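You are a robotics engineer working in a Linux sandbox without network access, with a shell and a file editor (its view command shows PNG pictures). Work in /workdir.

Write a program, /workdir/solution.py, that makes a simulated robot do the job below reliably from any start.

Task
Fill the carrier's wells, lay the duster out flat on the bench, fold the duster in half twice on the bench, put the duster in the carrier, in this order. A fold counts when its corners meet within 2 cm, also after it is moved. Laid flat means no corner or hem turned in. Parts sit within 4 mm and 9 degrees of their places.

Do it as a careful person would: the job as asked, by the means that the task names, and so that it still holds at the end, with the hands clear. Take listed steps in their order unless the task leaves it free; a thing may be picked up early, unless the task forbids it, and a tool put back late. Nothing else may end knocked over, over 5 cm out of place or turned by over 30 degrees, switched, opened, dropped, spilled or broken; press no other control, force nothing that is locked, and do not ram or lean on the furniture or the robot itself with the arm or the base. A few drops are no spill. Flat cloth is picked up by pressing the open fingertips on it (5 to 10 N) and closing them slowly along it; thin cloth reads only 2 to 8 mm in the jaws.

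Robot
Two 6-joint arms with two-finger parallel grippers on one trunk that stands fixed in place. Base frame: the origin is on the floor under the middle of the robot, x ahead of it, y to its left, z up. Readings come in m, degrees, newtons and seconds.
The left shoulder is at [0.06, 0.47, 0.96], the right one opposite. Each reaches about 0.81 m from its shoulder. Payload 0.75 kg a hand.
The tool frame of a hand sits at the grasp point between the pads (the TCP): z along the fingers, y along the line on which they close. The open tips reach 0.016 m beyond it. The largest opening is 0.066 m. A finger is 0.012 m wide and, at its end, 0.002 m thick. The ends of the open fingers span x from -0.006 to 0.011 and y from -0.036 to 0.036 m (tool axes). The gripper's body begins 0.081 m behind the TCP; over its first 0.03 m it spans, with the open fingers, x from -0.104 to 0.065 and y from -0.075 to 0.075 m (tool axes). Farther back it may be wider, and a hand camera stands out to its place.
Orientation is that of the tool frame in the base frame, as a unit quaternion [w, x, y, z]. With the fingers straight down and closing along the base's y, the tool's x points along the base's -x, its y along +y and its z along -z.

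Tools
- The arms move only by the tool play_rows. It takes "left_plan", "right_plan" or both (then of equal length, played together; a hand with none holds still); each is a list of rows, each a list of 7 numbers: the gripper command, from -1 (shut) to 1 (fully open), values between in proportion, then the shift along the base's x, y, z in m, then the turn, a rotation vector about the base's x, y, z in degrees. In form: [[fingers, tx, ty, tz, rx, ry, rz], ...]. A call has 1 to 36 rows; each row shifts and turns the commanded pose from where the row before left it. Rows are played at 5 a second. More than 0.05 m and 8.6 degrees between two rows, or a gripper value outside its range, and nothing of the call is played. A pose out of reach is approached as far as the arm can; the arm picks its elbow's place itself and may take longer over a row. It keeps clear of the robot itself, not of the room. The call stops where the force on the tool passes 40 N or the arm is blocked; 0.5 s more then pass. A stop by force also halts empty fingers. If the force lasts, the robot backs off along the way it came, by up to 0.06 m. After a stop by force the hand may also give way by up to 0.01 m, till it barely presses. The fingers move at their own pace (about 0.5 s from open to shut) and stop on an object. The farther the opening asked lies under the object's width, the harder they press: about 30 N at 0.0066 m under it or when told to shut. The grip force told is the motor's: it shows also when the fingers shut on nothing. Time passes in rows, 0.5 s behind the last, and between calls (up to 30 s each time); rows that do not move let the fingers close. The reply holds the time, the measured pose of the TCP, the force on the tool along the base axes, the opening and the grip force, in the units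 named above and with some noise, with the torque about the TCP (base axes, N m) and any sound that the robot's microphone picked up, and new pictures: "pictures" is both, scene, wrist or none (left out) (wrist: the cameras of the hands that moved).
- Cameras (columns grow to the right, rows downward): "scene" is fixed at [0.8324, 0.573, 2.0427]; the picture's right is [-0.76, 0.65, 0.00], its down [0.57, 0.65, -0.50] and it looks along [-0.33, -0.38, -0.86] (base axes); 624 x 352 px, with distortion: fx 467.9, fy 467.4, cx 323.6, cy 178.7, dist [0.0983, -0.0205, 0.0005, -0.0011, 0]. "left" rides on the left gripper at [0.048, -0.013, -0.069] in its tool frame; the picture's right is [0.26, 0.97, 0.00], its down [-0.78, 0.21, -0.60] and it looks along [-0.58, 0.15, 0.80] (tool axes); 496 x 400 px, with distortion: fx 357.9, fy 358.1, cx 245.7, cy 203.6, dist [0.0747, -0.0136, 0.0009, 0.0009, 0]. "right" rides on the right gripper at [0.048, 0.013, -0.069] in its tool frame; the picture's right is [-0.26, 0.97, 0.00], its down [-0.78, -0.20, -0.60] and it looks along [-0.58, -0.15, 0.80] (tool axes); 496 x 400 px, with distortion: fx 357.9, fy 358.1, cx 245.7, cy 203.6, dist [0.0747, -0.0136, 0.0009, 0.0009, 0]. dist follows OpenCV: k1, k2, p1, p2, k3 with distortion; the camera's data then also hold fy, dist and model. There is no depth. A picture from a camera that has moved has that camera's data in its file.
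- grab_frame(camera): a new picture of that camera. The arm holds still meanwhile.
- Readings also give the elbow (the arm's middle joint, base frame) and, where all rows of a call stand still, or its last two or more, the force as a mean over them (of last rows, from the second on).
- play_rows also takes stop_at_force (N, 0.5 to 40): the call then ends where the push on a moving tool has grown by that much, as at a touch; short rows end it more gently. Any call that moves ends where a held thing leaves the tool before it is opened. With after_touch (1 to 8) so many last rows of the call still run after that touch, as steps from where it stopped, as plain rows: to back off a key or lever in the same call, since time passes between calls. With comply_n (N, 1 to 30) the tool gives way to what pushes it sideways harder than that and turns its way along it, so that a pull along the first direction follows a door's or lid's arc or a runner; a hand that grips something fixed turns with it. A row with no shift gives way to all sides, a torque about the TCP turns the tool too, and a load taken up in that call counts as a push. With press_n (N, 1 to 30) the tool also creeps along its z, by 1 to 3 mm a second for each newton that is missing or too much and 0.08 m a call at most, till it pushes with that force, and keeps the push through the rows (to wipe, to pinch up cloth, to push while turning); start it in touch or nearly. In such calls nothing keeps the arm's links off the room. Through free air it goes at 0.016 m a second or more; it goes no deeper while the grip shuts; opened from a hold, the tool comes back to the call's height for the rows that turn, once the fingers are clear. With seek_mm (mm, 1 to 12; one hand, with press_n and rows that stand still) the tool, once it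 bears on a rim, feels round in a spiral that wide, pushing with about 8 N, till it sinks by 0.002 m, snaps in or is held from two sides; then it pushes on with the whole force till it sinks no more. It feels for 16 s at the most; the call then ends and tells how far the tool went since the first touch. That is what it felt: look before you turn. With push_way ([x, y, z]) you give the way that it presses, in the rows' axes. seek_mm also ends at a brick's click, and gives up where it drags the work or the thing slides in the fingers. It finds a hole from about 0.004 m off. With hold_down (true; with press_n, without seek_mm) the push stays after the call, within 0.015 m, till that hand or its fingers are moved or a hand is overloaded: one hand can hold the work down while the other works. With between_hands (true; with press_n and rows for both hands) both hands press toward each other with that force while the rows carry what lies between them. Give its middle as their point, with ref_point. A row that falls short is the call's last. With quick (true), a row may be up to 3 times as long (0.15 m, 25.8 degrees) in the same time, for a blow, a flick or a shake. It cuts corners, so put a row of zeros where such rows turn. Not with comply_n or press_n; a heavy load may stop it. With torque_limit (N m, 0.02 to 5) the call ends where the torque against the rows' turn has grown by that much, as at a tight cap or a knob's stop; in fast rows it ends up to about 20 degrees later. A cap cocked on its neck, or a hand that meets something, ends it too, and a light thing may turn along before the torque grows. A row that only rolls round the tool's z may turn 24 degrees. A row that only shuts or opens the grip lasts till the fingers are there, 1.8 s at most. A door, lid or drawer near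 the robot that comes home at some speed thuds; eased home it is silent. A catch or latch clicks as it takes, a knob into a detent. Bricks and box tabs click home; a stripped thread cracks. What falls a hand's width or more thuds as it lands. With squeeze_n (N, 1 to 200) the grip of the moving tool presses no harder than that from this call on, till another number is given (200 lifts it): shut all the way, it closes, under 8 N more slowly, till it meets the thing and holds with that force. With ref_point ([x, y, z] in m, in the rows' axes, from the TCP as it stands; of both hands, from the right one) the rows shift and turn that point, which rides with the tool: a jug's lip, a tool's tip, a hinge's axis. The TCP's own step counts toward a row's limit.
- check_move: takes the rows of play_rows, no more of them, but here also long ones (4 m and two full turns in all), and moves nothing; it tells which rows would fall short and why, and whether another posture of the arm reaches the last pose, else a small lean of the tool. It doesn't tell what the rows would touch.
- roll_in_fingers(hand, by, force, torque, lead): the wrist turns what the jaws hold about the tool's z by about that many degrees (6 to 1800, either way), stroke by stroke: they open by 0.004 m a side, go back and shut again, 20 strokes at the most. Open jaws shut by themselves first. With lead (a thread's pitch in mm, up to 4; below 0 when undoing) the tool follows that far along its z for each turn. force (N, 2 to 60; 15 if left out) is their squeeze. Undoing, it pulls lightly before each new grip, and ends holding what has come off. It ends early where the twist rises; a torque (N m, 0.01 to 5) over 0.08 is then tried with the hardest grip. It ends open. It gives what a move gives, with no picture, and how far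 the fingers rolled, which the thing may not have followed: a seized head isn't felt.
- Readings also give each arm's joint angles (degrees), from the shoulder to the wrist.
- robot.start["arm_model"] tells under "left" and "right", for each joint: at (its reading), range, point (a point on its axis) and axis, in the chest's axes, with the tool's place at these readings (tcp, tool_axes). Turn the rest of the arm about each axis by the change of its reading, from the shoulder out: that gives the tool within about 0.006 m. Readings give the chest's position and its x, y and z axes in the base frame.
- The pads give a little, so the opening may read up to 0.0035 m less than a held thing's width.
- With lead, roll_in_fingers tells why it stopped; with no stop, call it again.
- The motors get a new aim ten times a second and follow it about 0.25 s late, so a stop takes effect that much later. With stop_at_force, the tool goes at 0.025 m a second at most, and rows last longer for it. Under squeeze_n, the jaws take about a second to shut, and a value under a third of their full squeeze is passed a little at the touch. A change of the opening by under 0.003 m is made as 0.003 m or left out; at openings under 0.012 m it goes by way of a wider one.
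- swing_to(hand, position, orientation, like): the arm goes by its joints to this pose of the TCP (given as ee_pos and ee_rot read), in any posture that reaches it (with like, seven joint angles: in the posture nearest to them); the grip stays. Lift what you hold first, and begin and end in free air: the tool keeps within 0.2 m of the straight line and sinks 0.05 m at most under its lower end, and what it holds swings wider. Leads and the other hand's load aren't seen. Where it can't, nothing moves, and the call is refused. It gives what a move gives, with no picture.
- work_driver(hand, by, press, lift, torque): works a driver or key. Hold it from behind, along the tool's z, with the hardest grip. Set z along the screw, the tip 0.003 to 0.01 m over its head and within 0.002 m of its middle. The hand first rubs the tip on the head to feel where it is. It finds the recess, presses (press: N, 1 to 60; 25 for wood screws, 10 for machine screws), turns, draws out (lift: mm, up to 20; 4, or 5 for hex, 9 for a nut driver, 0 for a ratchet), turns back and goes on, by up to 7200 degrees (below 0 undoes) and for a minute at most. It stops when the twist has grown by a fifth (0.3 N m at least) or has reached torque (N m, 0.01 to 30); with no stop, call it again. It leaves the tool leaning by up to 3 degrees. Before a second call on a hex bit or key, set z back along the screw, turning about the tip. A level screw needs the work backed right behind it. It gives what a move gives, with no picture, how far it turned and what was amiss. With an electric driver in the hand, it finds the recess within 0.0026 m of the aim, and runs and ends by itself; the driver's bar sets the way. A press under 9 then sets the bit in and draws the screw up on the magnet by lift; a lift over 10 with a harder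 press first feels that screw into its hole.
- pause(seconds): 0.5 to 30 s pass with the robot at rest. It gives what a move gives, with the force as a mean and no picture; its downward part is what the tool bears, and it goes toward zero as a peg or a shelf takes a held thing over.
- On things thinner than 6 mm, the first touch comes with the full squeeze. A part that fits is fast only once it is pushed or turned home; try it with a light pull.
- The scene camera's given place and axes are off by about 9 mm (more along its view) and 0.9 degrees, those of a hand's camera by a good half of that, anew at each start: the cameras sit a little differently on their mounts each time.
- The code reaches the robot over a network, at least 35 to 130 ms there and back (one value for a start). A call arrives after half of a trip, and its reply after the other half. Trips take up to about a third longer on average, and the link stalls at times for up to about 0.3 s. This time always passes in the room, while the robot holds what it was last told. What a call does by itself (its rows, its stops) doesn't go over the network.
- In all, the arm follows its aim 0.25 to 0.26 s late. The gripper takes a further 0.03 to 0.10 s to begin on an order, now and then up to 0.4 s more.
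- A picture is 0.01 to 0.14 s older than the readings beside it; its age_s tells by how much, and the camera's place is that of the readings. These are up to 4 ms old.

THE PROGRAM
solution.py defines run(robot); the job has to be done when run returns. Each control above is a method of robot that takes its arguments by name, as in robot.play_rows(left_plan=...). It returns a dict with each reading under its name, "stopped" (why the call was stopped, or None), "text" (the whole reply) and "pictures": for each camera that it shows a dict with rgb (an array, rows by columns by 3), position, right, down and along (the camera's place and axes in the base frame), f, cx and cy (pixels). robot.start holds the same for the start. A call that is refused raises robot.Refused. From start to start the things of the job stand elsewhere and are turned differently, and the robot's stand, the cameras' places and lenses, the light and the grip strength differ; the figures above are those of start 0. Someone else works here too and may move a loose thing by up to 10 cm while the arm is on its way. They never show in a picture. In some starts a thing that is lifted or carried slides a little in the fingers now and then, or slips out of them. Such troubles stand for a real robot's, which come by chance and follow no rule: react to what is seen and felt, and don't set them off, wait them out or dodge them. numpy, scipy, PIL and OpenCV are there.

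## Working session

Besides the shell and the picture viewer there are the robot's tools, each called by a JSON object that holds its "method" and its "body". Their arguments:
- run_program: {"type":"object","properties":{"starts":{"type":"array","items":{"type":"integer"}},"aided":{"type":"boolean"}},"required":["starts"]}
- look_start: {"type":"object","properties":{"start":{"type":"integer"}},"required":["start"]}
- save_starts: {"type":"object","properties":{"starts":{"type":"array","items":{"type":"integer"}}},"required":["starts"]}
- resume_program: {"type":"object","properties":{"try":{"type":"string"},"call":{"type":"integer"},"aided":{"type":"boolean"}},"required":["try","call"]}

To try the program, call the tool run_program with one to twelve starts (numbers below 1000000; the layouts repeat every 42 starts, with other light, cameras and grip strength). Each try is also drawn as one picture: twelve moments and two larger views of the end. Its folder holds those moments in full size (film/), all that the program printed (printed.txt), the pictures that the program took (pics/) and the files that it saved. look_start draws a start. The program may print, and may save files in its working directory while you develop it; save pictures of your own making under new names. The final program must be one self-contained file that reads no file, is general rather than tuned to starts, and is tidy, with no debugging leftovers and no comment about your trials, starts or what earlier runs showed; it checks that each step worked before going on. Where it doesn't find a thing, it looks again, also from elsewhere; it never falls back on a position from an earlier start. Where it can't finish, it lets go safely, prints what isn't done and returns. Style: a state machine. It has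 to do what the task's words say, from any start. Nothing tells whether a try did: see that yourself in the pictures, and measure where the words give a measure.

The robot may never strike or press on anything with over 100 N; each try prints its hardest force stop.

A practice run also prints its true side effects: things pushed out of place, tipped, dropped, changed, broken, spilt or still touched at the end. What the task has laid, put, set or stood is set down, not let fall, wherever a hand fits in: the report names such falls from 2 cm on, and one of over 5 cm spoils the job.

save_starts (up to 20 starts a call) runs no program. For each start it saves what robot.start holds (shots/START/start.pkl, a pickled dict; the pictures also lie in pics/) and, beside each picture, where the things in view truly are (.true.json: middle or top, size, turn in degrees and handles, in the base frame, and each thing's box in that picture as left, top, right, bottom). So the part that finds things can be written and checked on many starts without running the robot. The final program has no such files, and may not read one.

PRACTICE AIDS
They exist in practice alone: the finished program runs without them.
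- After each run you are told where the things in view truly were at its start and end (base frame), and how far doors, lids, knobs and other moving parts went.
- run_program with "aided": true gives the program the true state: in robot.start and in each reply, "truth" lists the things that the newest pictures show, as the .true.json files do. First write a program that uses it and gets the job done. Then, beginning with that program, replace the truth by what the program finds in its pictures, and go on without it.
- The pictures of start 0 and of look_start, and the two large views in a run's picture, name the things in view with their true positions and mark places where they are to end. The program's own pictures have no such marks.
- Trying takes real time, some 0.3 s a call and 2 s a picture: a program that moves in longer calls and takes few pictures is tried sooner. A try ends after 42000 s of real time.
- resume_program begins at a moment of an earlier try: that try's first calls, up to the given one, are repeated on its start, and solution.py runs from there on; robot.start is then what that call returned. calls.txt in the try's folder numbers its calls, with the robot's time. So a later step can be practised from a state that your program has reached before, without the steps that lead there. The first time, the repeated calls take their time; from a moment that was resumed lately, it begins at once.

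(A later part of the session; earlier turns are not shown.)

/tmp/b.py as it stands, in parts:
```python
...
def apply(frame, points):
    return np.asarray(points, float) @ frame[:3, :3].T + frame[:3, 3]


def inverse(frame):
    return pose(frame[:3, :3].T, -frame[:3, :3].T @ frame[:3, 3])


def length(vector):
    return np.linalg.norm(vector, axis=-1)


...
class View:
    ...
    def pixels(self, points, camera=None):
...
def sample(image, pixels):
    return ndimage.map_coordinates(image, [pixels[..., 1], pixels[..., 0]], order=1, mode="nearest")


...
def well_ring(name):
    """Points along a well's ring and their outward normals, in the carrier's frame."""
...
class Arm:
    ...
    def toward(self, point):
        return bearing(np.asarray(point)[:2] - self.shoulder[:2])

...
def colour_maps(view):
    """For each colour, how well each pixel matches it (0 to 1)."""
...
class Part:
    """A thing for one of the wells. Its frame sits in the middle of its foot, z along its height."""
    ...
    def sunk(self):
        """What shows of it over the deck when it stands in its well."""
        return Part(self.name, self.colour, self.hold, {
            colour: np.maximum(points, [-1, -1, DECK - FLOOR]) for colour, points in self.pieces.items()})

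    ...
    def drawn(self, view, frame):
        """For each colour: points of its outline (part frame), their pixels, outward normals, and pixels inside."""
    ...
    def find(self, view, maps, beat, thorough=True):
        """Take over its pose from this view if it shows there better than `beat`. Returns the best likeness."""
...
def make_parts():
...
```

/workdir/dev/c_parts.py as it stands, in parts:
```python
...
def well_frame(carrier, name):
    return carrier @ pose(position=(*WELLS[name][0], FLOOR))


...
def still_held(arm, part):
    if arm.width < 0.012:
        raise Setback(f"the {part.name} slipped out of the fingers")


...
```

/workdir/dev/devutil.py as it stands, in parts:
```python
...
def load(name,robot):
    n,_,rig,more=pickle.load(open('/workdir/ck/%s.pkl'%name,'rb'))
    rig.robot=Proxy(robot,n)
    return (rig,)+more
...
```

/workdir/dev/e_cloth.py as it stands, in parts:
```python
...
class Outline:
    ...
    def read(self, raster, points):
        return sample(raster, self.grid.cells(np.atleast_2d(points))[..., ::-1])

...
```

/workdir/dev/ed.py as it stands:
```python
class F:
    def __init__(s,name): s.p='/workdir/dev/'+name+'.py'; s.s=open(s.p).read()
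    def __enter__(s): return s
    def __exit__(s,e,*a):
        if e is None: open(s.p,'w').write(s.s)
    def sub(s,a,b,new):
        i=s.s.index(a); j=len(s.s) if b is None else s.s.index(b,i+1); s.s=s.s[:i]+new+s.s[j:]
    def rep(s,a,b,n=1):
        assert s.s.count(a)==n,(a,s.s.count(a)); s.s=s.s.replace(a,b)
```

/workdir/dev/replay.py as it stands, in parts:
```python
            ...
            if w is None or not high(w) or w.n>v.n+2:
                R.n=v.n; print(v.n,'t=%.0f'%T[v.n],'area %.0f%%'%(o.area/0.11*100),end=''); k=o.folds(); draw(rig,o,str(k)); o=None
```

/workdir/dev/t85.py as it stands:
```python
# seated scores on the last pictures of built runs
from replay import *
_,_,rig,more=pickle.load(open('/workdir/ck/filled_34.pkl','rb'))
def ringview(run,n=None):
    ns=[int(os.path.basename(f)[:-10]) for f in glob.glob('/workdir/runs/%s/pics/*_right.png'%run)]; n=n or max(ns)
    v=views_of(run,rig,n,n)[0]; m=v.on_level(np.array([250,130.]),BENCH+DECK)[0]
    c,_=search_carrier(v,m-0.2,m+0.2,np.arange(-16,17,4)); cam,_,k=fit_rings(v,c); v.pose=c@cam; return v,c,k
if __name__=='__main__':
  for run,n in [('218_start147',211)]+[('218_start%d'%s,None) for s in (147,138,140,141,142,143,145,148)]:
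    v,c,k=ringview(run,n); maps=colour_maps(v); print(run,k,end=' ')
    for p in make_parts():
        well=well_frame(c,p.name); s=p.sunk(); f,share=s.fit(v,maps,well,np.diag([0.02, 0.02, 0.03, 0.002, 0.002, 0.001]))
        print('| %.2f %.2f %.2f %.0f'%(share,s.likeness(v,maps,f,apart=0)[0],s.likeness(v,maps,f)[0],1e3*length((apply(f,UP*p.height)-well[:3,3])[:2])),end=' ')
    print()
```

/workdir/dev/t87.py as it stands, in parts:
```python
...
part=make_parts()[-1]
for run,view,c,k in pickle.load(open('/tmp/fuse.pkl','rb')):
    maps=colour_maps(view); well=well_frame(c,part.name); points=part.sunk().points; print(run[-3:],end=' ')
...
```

View /workdir/dev/v.png

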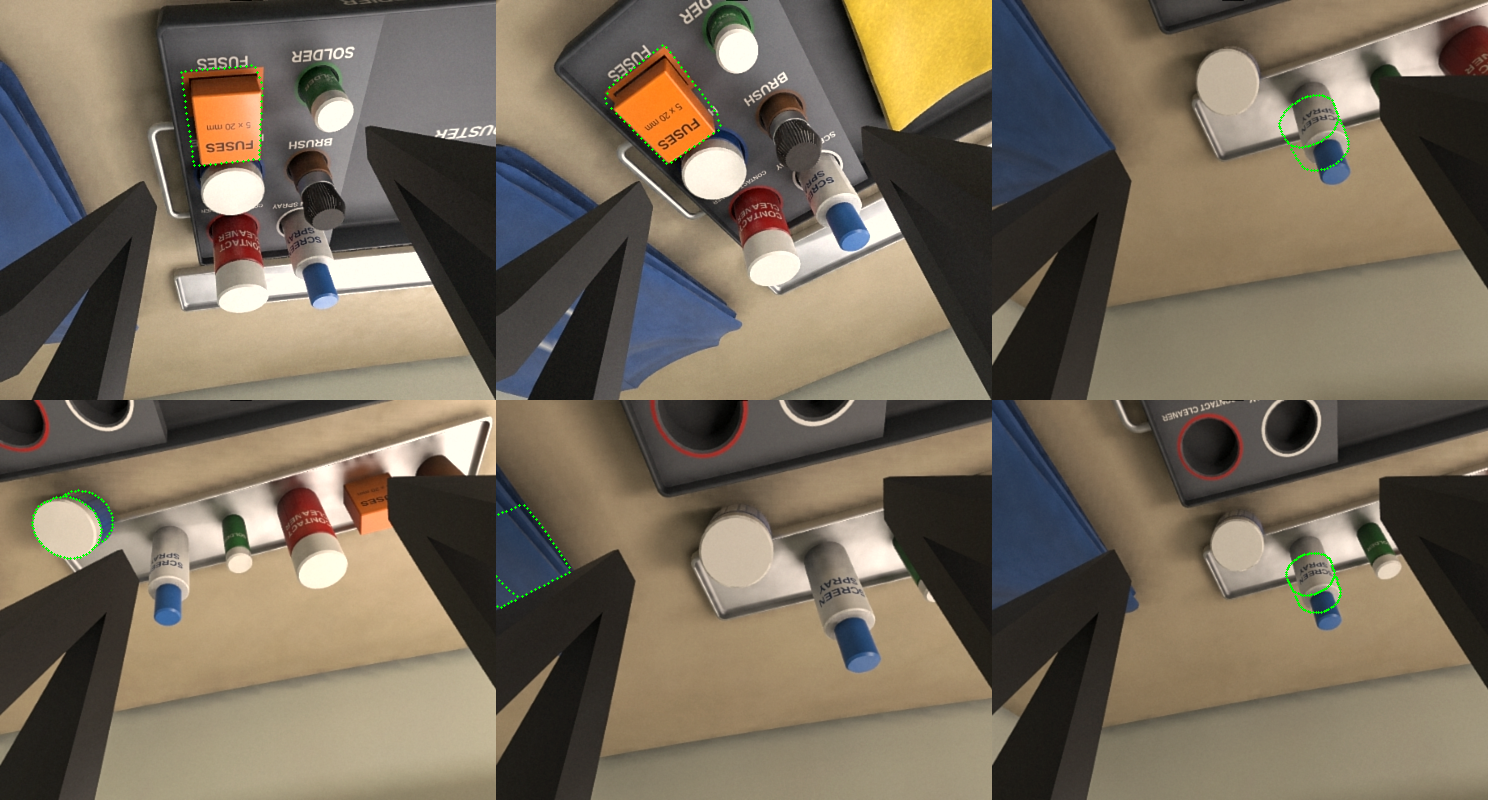

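```bash
cd /workdir/dev; grep -n "def viewpoint" -A22 a_core.py d_setup.py | cut -d- -f3-; grep -n "def aiming" -A10 a_core.py; grep -n "class View" -A48 a_core.py | grep -n -A8 "def sees"; sed -n 283,297p a_core.py
```

```text
    """A pose within reach that shows the point, as near as may be to the one asked for."""
    toward = arm.toward(point)
    for more in range(0, 70, 4):
        for sign in (1, -1):
            for farther in (0.0, 0.04, 0.08, 0.12, 0.18):
                rotation = turn(way(toward) * np.radians(sway)) @ hand(toward + yaw, lean + sign * more, toward)
                tool = arm.aiming(rotation, point, distance + farther, spot)
                if tool[2, 3] > floor and rotation[2, 2] < -0.6 and arm.reaches(tool):
                    return tool
    raise Setback("no pose shows that place")


def calibrate_fingers(rig, calibration, arm):
    """Find the camera's place on the hand, from the fingertips against the bare bench."""
    side = np.sign(arm.shoulder[1])
    for x, y, yaw in ((0.55, 0.1, 0), (0.56, 0.25, -20), (0.5, 0.0, -40), (0.5, 0.4, 0), (0.55, 0.0, 20)):
        place = (x, y * side + (0.0 if side > 0 else -0.2), BENCH + 0.19)
        tool = pose(hand(arm.toward(place) + yaw * side, 12), place)
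        if arm.reaches(tool):
            rig.move({arm: tool}, speed=0.2)
            if calibration.add_fingertips(arm, rig.look(arm)):
                return
505:    def aiming(self, rotation, point, distance, spot=(0.0, -0.1)):
506-        """The tool pose that shows a point, at this distance, between the fingers."""
507-        mount = nudged(self.mount, self.errors[9:15])
508-        return holding(rotation, point, apply(mount, distance * unit(np.array([*spot, 1.0]))))
509-
510-    def friction(self):
511-        """By how much each joint trails its command; the shoulder's share grows with the reach."""
512-        reach = length(self.tip[:2] - self.shoulder[:2])
513-        return np.radians([0.18, 0.25 + 1.15 * reach, 0.4, 0.2, 0.25, 0.2])
514-
515-    def rows(self, tools, grips, quick=False):
38:150-    def sees(self, pixels):
39-151-        inside = ((pixels >= 2) & (pixels <= self.size - 3)).all(-1)
40-152-        index = np.clip(np.rint(pixels), 0, self.size - 1).astype(int)
41-153-        return inside & self.clear[index[..., 1], index[..., 0]]
42-154-
43-155-
44-156-def sample(image, pixels):
45-157-    return ndimage.map_coordinates(image, [pixels[..., 1], pixels[..., 0]], order=1, mode="nearest")
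46-158-
def well_ring(name):
    """Points along a well's ring and their outward normals, in the carrier's frame."""
    middle, (a, b), _ = WELLS[name]
    if b:
        long, short = np.linspace(-0.8, 0.8, 12), np.linspace(-0.7, 0.7, 8)
        points = np.r_[np.c_[np.full(12, a), long * b], np.c_[short * a, np.full(8, b)]]
        normals = np.r_[np.tile([1.0, 0], (12, 1)), np.tile([0, 1.0], (8, 1))]
        points, normals = np.r_[points, -points], np.r_[normals, -normals]
    else:
        angles = np.arange(40) * np.pi / 20
        normals = np.c_[np.cos(angles), np.sin(angles)]
        points = a * normals
    return np.c_[points + middle, np.full(40, DECK)], np.c_[normals, np.zeros(40)]
```

```bash
cd /workdir/dev; for s in 139 141 142 143; do (python3 replay.py 218_start$s > /tmp/r$s.txt 2>&1) ; done & for s in 145 146 149 140; do (python3 replay.py 218_start$s > /tmp/r$s.txt 2>&1) ; done; wait; for s in 139 140 141 142 143 145 146 149; do echo -n "$s: "; grep -oE "t=[0-9]+ area [0-9]+" /tmp/r$s.txt | awk '{printf "%s ",$3}'; tail -1 /tmp/r$s.txt | grep Error; echo; done
```

```text
139: 25 34 105 53 53 30 21 29 46 50 86 86 88 103 52 53 30 22 28 42 44 40 42 KeyError: 785

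140: 26 36 109 51 51 69 55 28 21 KeyError: 454

141: 26 32 104 67 51 52 29 25 37 41 42 38 41 45 80 82 88 108 56 29 KeyError: 627

142: 25 34 101 79 111 53 40 30 28 45 53 89 92 82 84 104 95 115 55 40 KeyError: 698

143: 27 34 81 112 110 32 59 36 26 29 49 52 83 89 96 112 58 36 KeyError: 606

145: 25 32 99 105 51 23 39 28 28 28 30 31 28 82 92 102 91 104 54 KeyError: 730

146: 25 31 102 105 89 102 100 90 93 37 36 36 29 43 54 54 95 105 104 
149: 25 31 103 96 102 20 55 32 49 50 59 59 49 81 57 81 81 82 39 55 KeyError: 801
```

```bash
cd /workdir/dev; sed -i "s/'t=%.0f'%T\[v.n\]/'t=0'/" replay.py; cat > t89.py <<'E'
# all survey pictures of some tries, a row or two each
import sys,glob,cv2,numpy as np,os
rows=[]; N=int(sys.argv[1]); S=1600//N
for r in sys.argv[2:]:
    r,*cut=r.split(':'); ims=[]
    for f in sorted(glob.glob('/workdir/runs/%s/top_*.png'%r.replace('_','_start')))[slice(*map(int,cut)) if cut else slice(None)]:
        im=cv2.resize(cv2.imread(f),(S,S),interpolation=cv2.INTER_AREA); cv2.putText(im,r[4:]+':'+os.path.basename(f)[5:-4],(2,12),0,0.4,(0,0,255),1); ims.append(im)
    ims+=[ims[0]*0]*(-len(ims)%N); rows+=[np.hstack(ims[i:i+N]) for i in range(0,len(ims),N)]
cv2.imwrite('v.png',np.vstack(rows))
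E
python3 t89.py 8 218_139:1:9 218_141:1:9 218_142:1:9 218_143:1:9 218_145:1:9 218_146:1:9 218_149:1:9
```

```text
(no output)
```

View /workdir/dev/v.png

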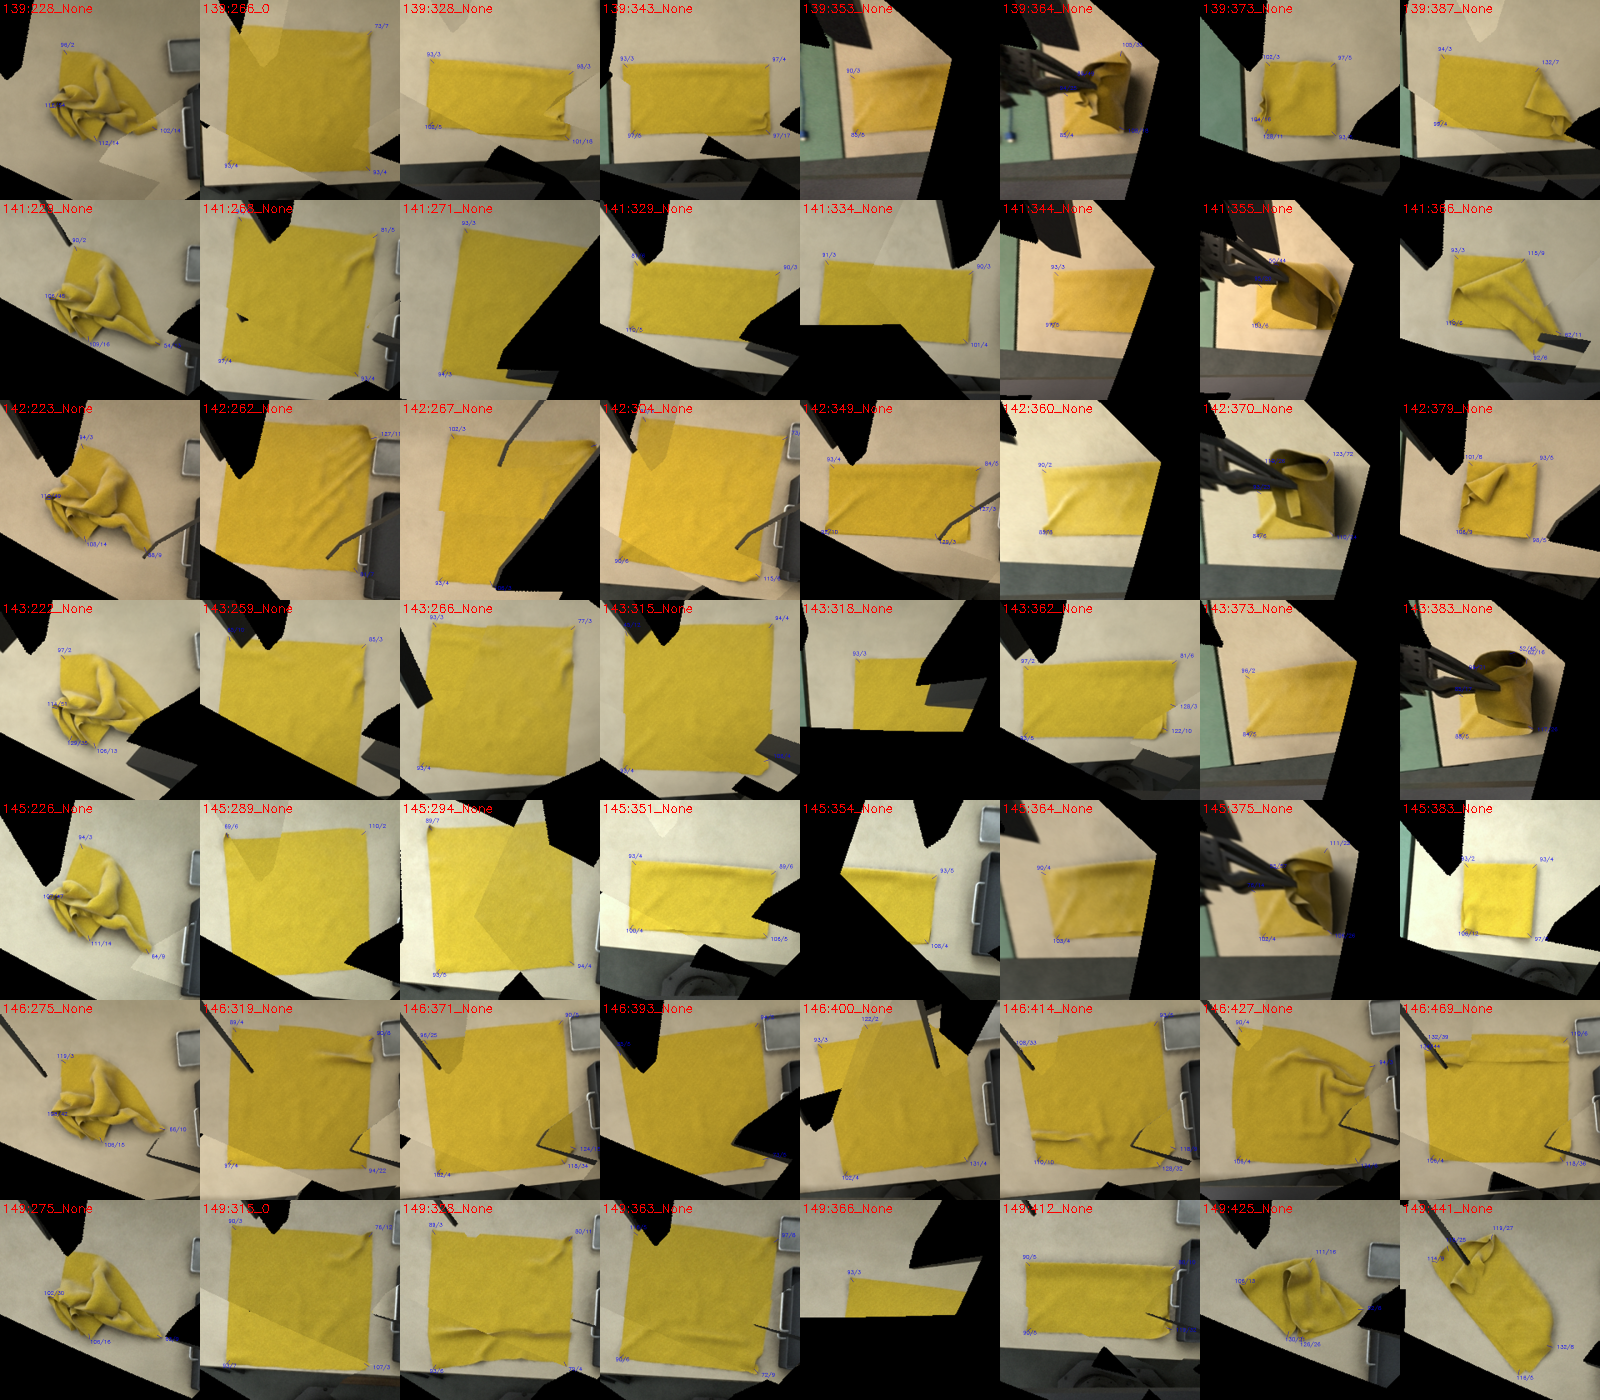

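```bash
cd /workdir/dev; cat > t90.py <<'E'
# built runs: raw pictures round every fold 2 (watch view, survey, corner close-ups)
import sys,glob,json,os,cv2,numpy as np
rows=[]
for d in sorted(glob.glob('/workdir/runs/%s_start*'%sys.argv[1])):
    P=[(int(os.path.basename(f).split('_')[0]),f,json.load(open(f[:-4]+'.json'))) for f in sorted(glob.glob(d+'/pics/*_[lr]*.png'))]; P=sorted([p for p in P if p[0]>200],key=lambda p:p[0])
    for i in range(1,len(P)):
        a,b=P[i-1],P[i]
        if 'right' in a[1] and 'right' in b[1] and np.linalg.norm(np.subtract(a[2]['position'],b[2]['position']))<0.003 and a[2]['position'][2]>1.07 and b[0]-a[0]>5:
            row=[]; rest=P[i+1:i+6]; close=[k for k,p in enumerate(rest) if p[2]['position'][2]<1.03]
            for p in [b,rest[0]]+[rest[k] for k in close[:2]]:
                im=cv2.imread(p[1]); B,G,R=np.float32(im).transpose(2,0,1); m=((G-B)/(G+20)>0.4)&(G>0.66*R); high=p[2]['position'][2]>1.05
                c=np.argwhere(m).mean(0)[::-1] if high and m.any() else (246,140); s=170 if high else 150
                im=cv2.resize(cv2.getRectSubPix(im,(s,s),tuple(map(float,c)))[::-1,::-1],(200,200),interpolation=cv2.INTER_CUBIC); cv2.putText(im,'%s:%d'%(d[-3:],p[0]),(2,12),0,0.4,(0,0,255),1); row.append(im)
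            rows.append(np.hstack(row+[row[0]*0]*(4-len(row))))
rows=rows[:16]; rows+=[rows[0]*0]*(len(rows)%2); cv2.imwrite('v.png',np.vstack([np.hstack(rows[i:i+2]) for i in range(0,len(rows),2)]))
E
python3 t90.py 218
```

```text
Traceback (most recent call last):
  File "/workdir/dev/t90.py", line 15, in <module>
    rows=rows[:16]; rows+=[rows[0]*0]*(len(rows)%2); cv2.imwrite('v.png',np.vstack([np.hstack(rows[i:i+2]) for i in range(0,len(rows),2)]))
                           ~~~~^^^
IndexError: list index out of range
```

View /workdir/dev/v.png

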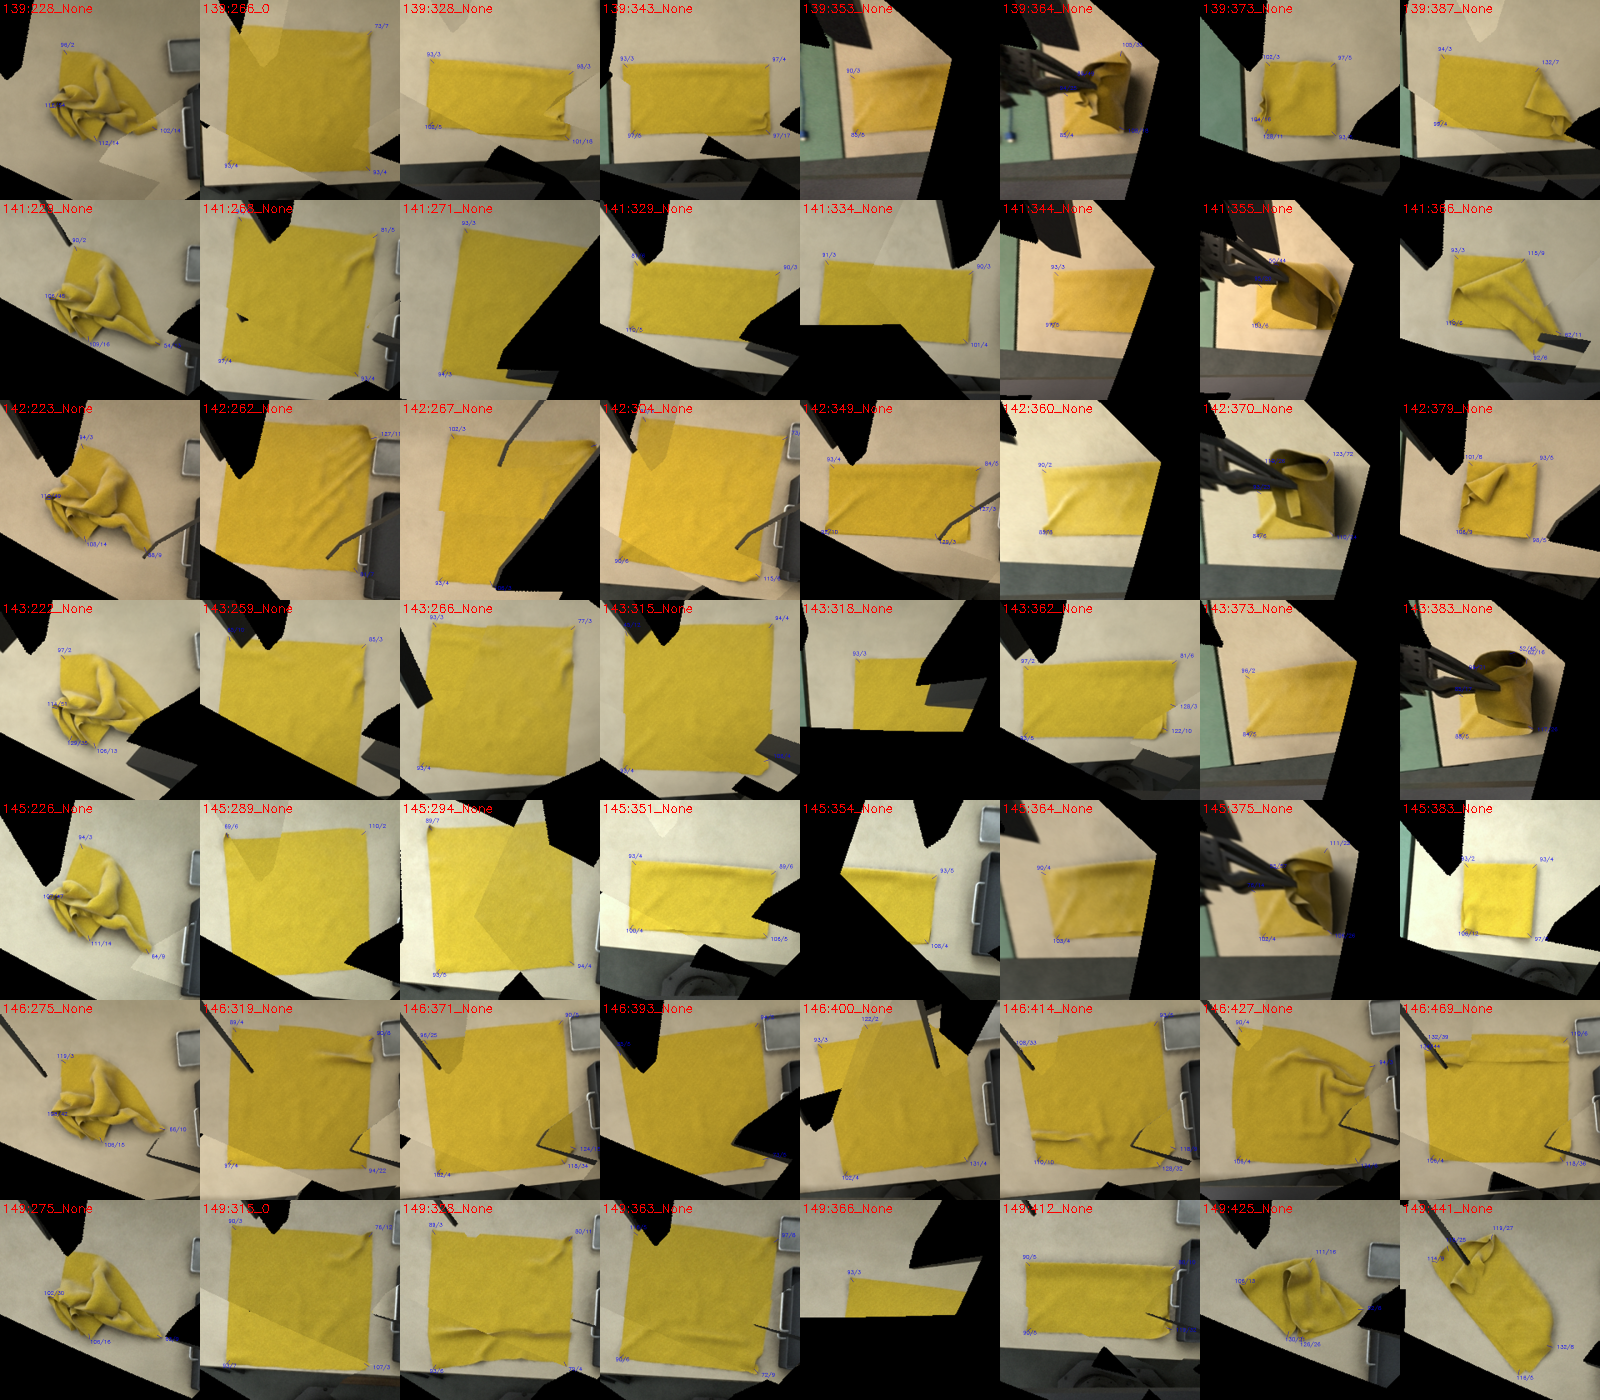

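```bash
cd /workdir/dev; for n in 353 364; do cut -c1-60 ../runs/218_start139/pics/${n}_right.json; echo; done; sed -i "s/<0.003 and a\[2\]\['position'\]\[2\]>1.07/<0.03 and a[2]['position'][2]>1.07/; s/'\/pics\/\*_\[lr\]\*.png'/'\/pics\/*_[lr]*t.png'/" t90.py; python3 - <<'E'
s=open('/workdir/dev/t90.py').read()
s=s.replace("a,b=P[i-1],P[i]","a,b=P[i-2],P[i]")
open('/workdir/dev/t90.py','w').write(s)
E
python3 t90.py 218 && echo ok
```

```text
{"position": [0.2296, -0.1827, 1.0996], "right": [-0.9625, 0

{"position": [0.2295, -0.1826, 1.0996], "right": [-0.9625, 0

ok
```

View /workdir/dev/v.png

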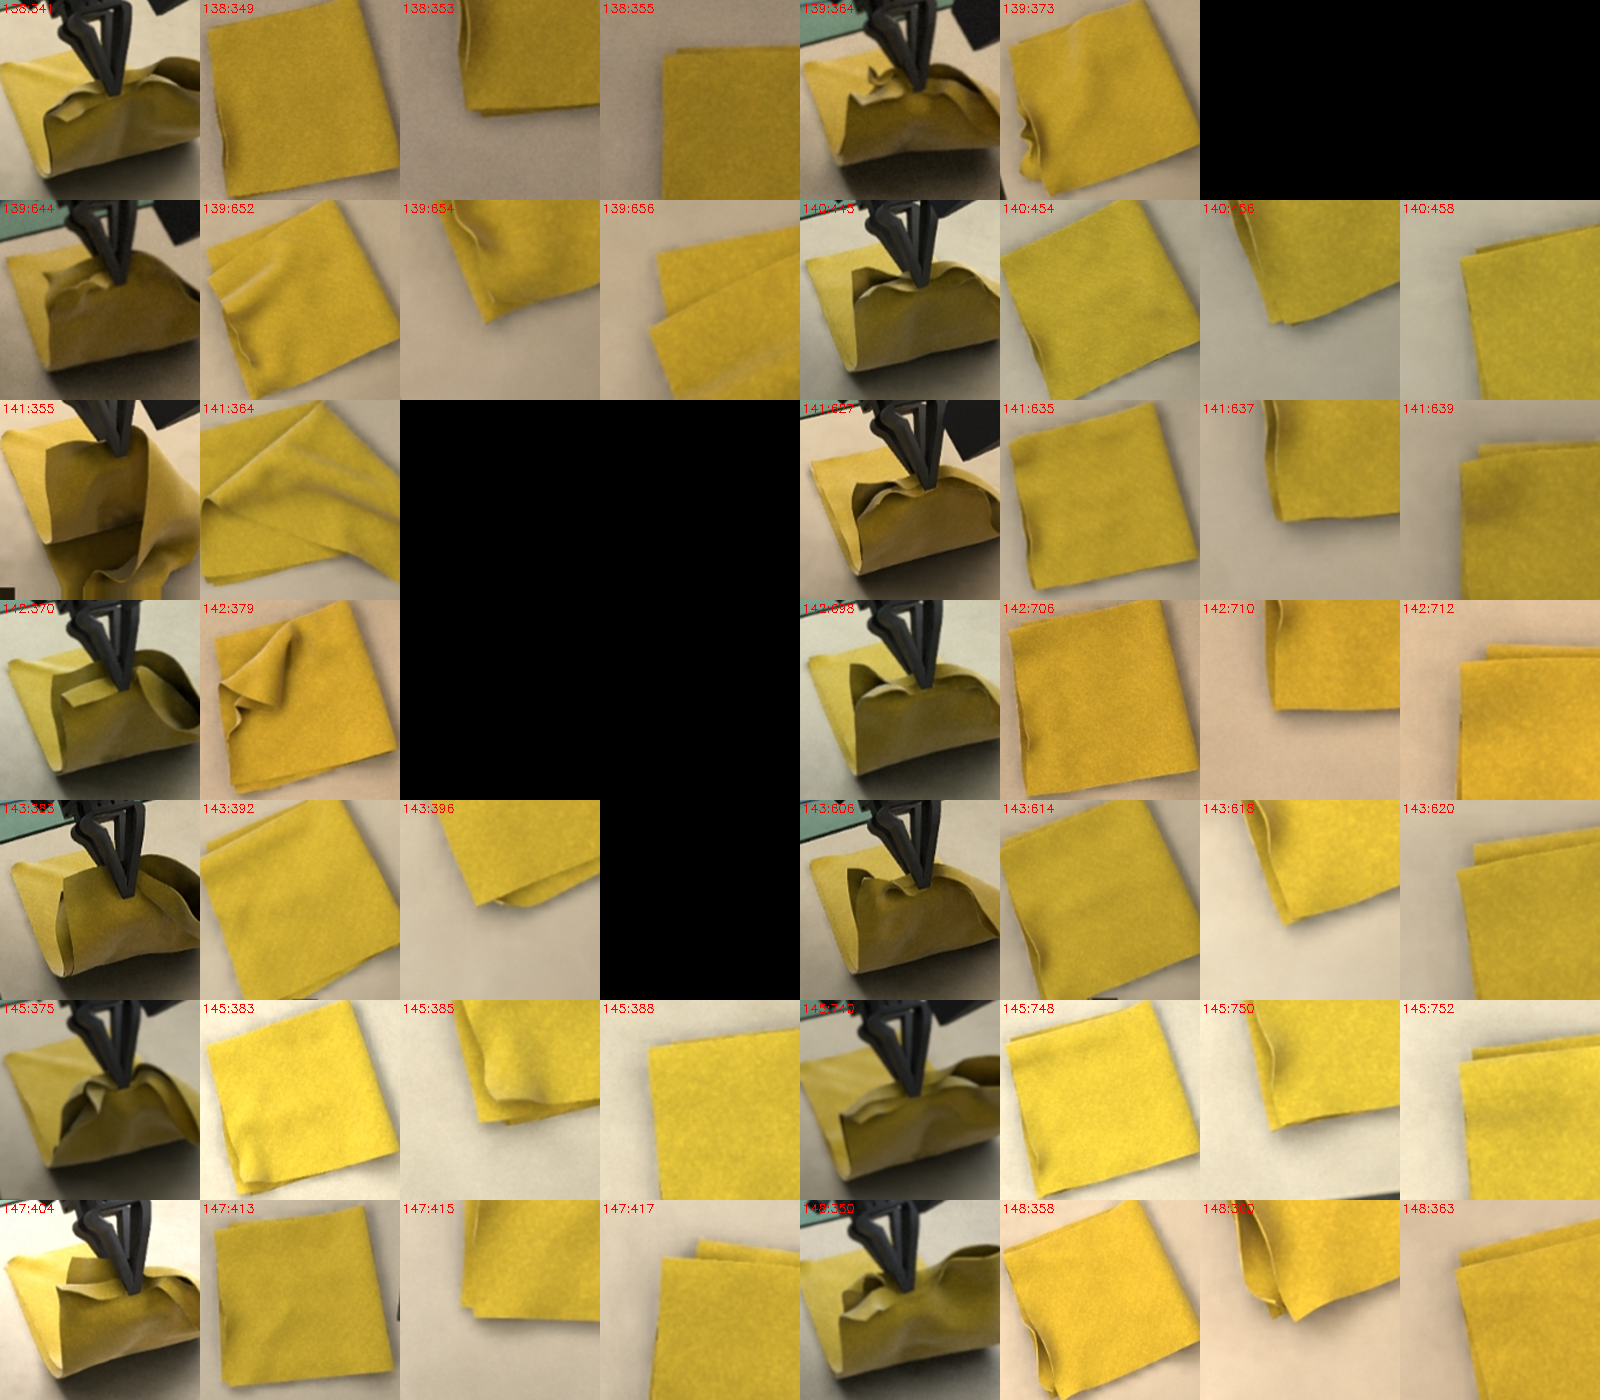

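```bash
cd /workdir/dev; python3 t89.py 10 218_145:8:18 218_139:8:18 218_141:8:18 218_142:8:18 218_143:9:19 218_146:9:19 218_149:9:19 218_140:1:11
```

```text
(no output)
```

View /workdir/dev/v.png

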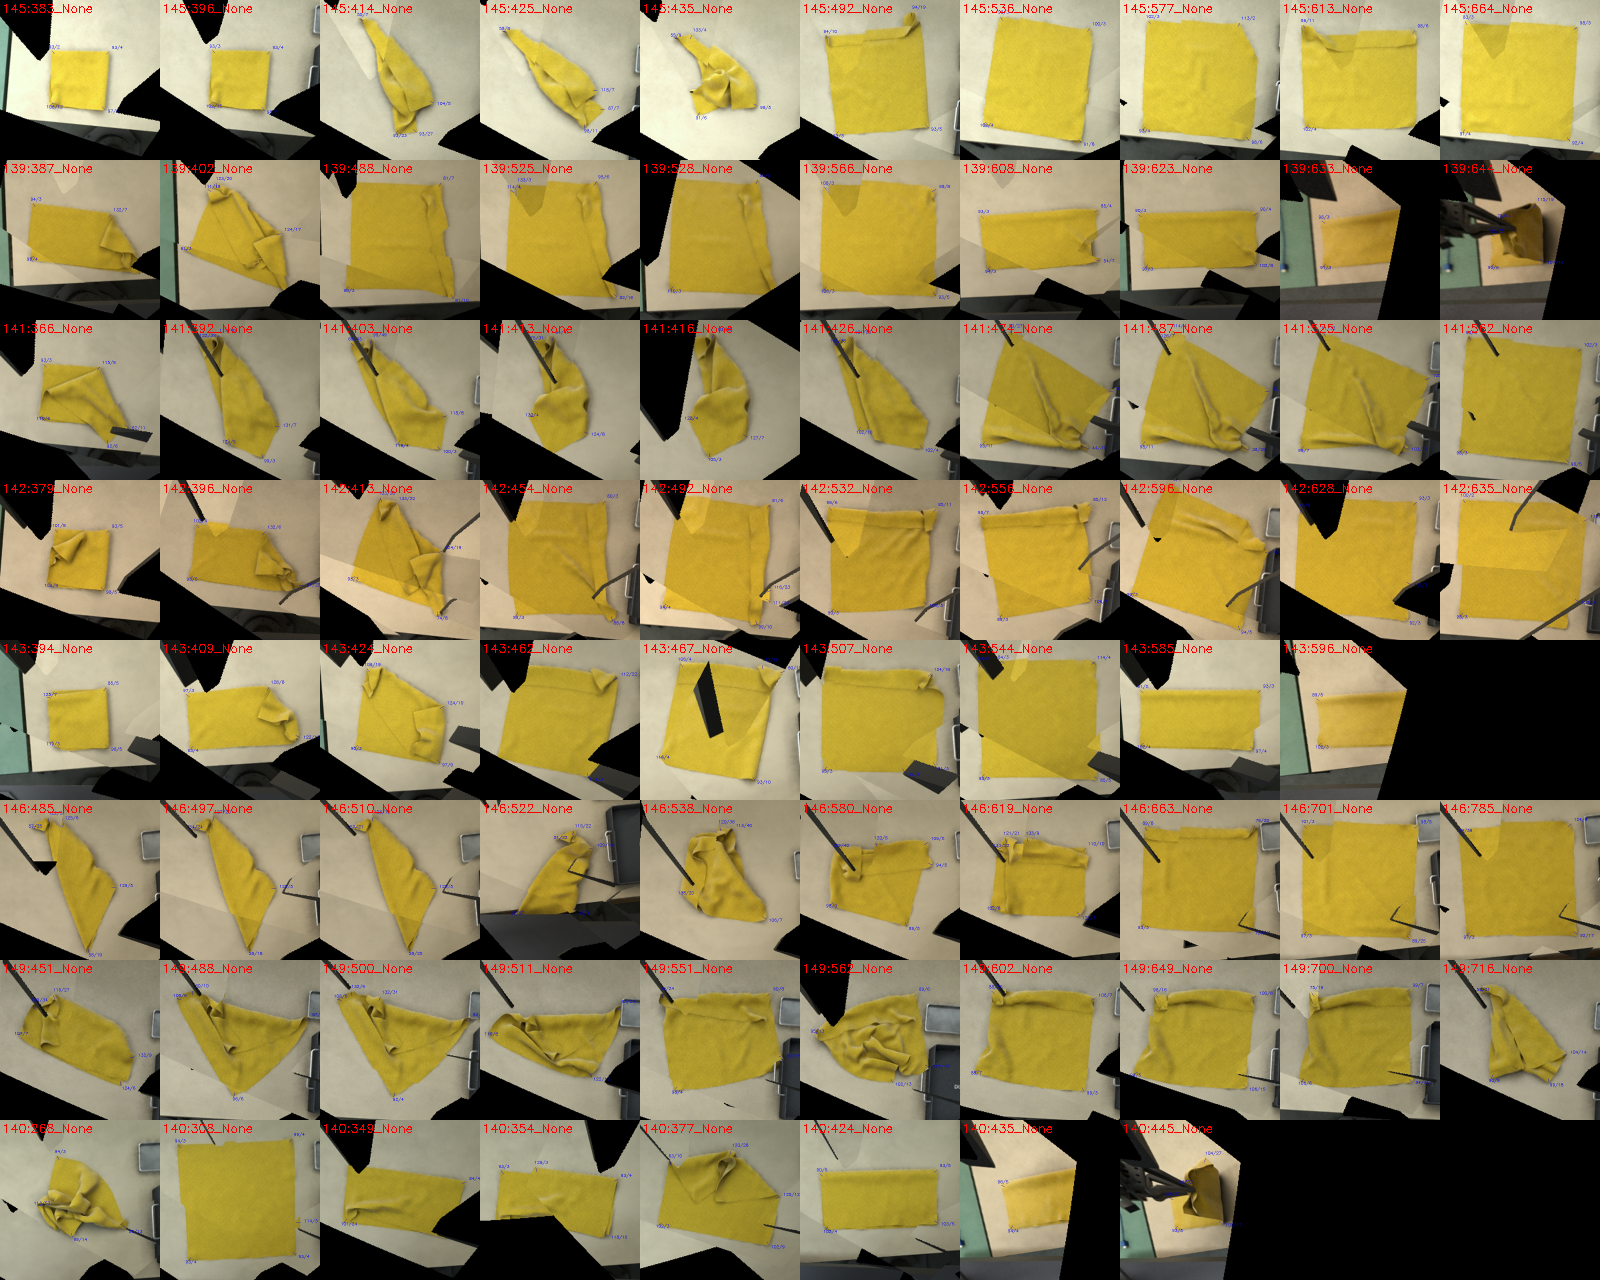

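```bash
cd /workdir/dev; cp c_parts.py old/c_parts_c19.py; cat > /tmp/e.py <<'E'
from ed import F
with F('c_parts') as f:
    f.rep('''        for press in range(3):
            still_held(arm, part)
            height = (arm.tool @ held)[2, 3] - goal[2, 3]
            if height > 0.015 and attempt + press > 1:
                rig.play''','''        sought = False      # on a rim the part may turn in the fingers
        for press in range(3):
            still_held(arm, part)
            height = (arm.tool @ held)[2, 3] - goal[2, 3]
            if height > 0.015 and attempt + press > 1:
                sought = True
                rig.play''')
    f.rep("        if abs((arm.tool @ held)[2, 3] - goal[2, 3]) > 0.005 or","        if sought or abs((arm.tool @ held)[2, 3] - goal[2, 3]) > 0.005 or")
    f.rep("        if (arm.tool @ held)[2, 3] - goal[2, 3] < 0.007:","        if (arm.tool @ held)[2, 3] - goal[2, 3] < 0.007 and (arm.tool @ held)[:3, 2] @ goal[:3, 2] > 0.95:")
    f.sub("def seated(","    scores = []",'''def sticks_out(part, view, maps, well):
    """Whether the part's colour goes on beyond its outline in the well, and beyond the ring of that colour."""
    points = part.sunk().points
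    bulky = Part(part.name, part.colour, part.hold, {part.colour: points + 0.007 * np.sign(points - points.mean(0))})
    return (sample(maps[part.colour], bulky.drawn(view, well)[part.colour][1]) > 0.5).mean() > 0.09


def seated(part, view, maps, well):
    """Whether the view shows the part standing in this well, rather than on its rim or leaning out of it."""
    if len(part.pieces) == 1 and sticks_out(part, view, maps, well):
        return False
''')
with F('g_job') as f:
    f.rep('''    def look_at_wells(self''','''    @property
    def glance(self):
        """A turn of the hand, so that each new try sees the parts from another side."""
        return (0, 50, -50)[self.setbacks[self.take_part] % 3]

    def look_at_wells(self''')
    f.rep("spot, 0.34, -0.7 * self.rig.right.toward(spot))","spot, 0.34, self.glance / 2 - 0.7 * self.rig.right.toward(spot))")
    f.rep("part.middle, 0.21, -0.5 * arm.toward(part.middle))","part.middle, 0.21, self.glance - 0.5 * arm.toward(part.middle))")
E
PYTHONPATH=. python3 /tmp/e.py; cat > t91.py <<'E'
from t85 import *
part=make_parts()[-1]
for w in (0.002,0.003,0.004):
  for run,view,c,k in pickle.load(open('/tmp/fuse.pkl','rb'))[:2]:
    ring=view.pixels(apply(c,well_ring(part.name)[0])); m=np.zeros(view.clear.shape,np.uint8)
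    cv2.polylines(m,[cv2.convexHull(np.int32(np.rint(ring)))],True,1,int(2*w*view.focal[0]/length(view.eye-well_frame(c,part.name)[:3,3]))); maps=colour_maps(view); view.clear=view.clear&(m==0)
    part.frame=well_frame(c,part.name); s=part.find(view,maps,0.1); print(w,'%.2f'%s,part.fallen,*(inverse(well_frame(c,part.name))@part.frame)[:3,2:].T)
E
python3 t91.py; for d in ../runs/21[57]_start*; do grep -E "VARIANT|PINCH|BEHIND|STATE|DRAGGED" $d/log.txt | awk -v d=${d: -3} '/VARIANT/{on=1; printf "\n%s %s %s:",d,$3,$4} on&&/PINCH/{match($0,/ w [0-9.]+/); printf "%s",substr($0,RSTART,RLENGTH)} on&&/BEHIND/{printf " B%s/%s",$3,$4} on&&/DRAGGED/{printf " folded"} on&&/STATE/{printf " -> %s %s",$4,$5; on=0}'; done | paste - - | column -t -s$'\t'
```

```text
0.002 0.62 True [ 0.9432 -0.0186  0.3316] [-0.0102  0.0006  0.0231]
0.002 0.26 False [-0.0001 -0.0001  1.    ] [0.0289 0.     0.0002]
0.003 0.62 True [ 0.9372 -0.0227  0.3481] [-0.0101  0.0007  0.0232]
0.003 0.46 True [0.9556 0.0658 0.2871] [-0.0083 -0.0026  0.0203]
0.004 0.51 True [ 0.9318 -0.018   0.3625] [-0.01    0.0006  0.0226]
0.004 0.37 True [-0.2281  0.4087  0.8837] [ 0.036  -0.0122  0.011 ]bash: column: command not found
```

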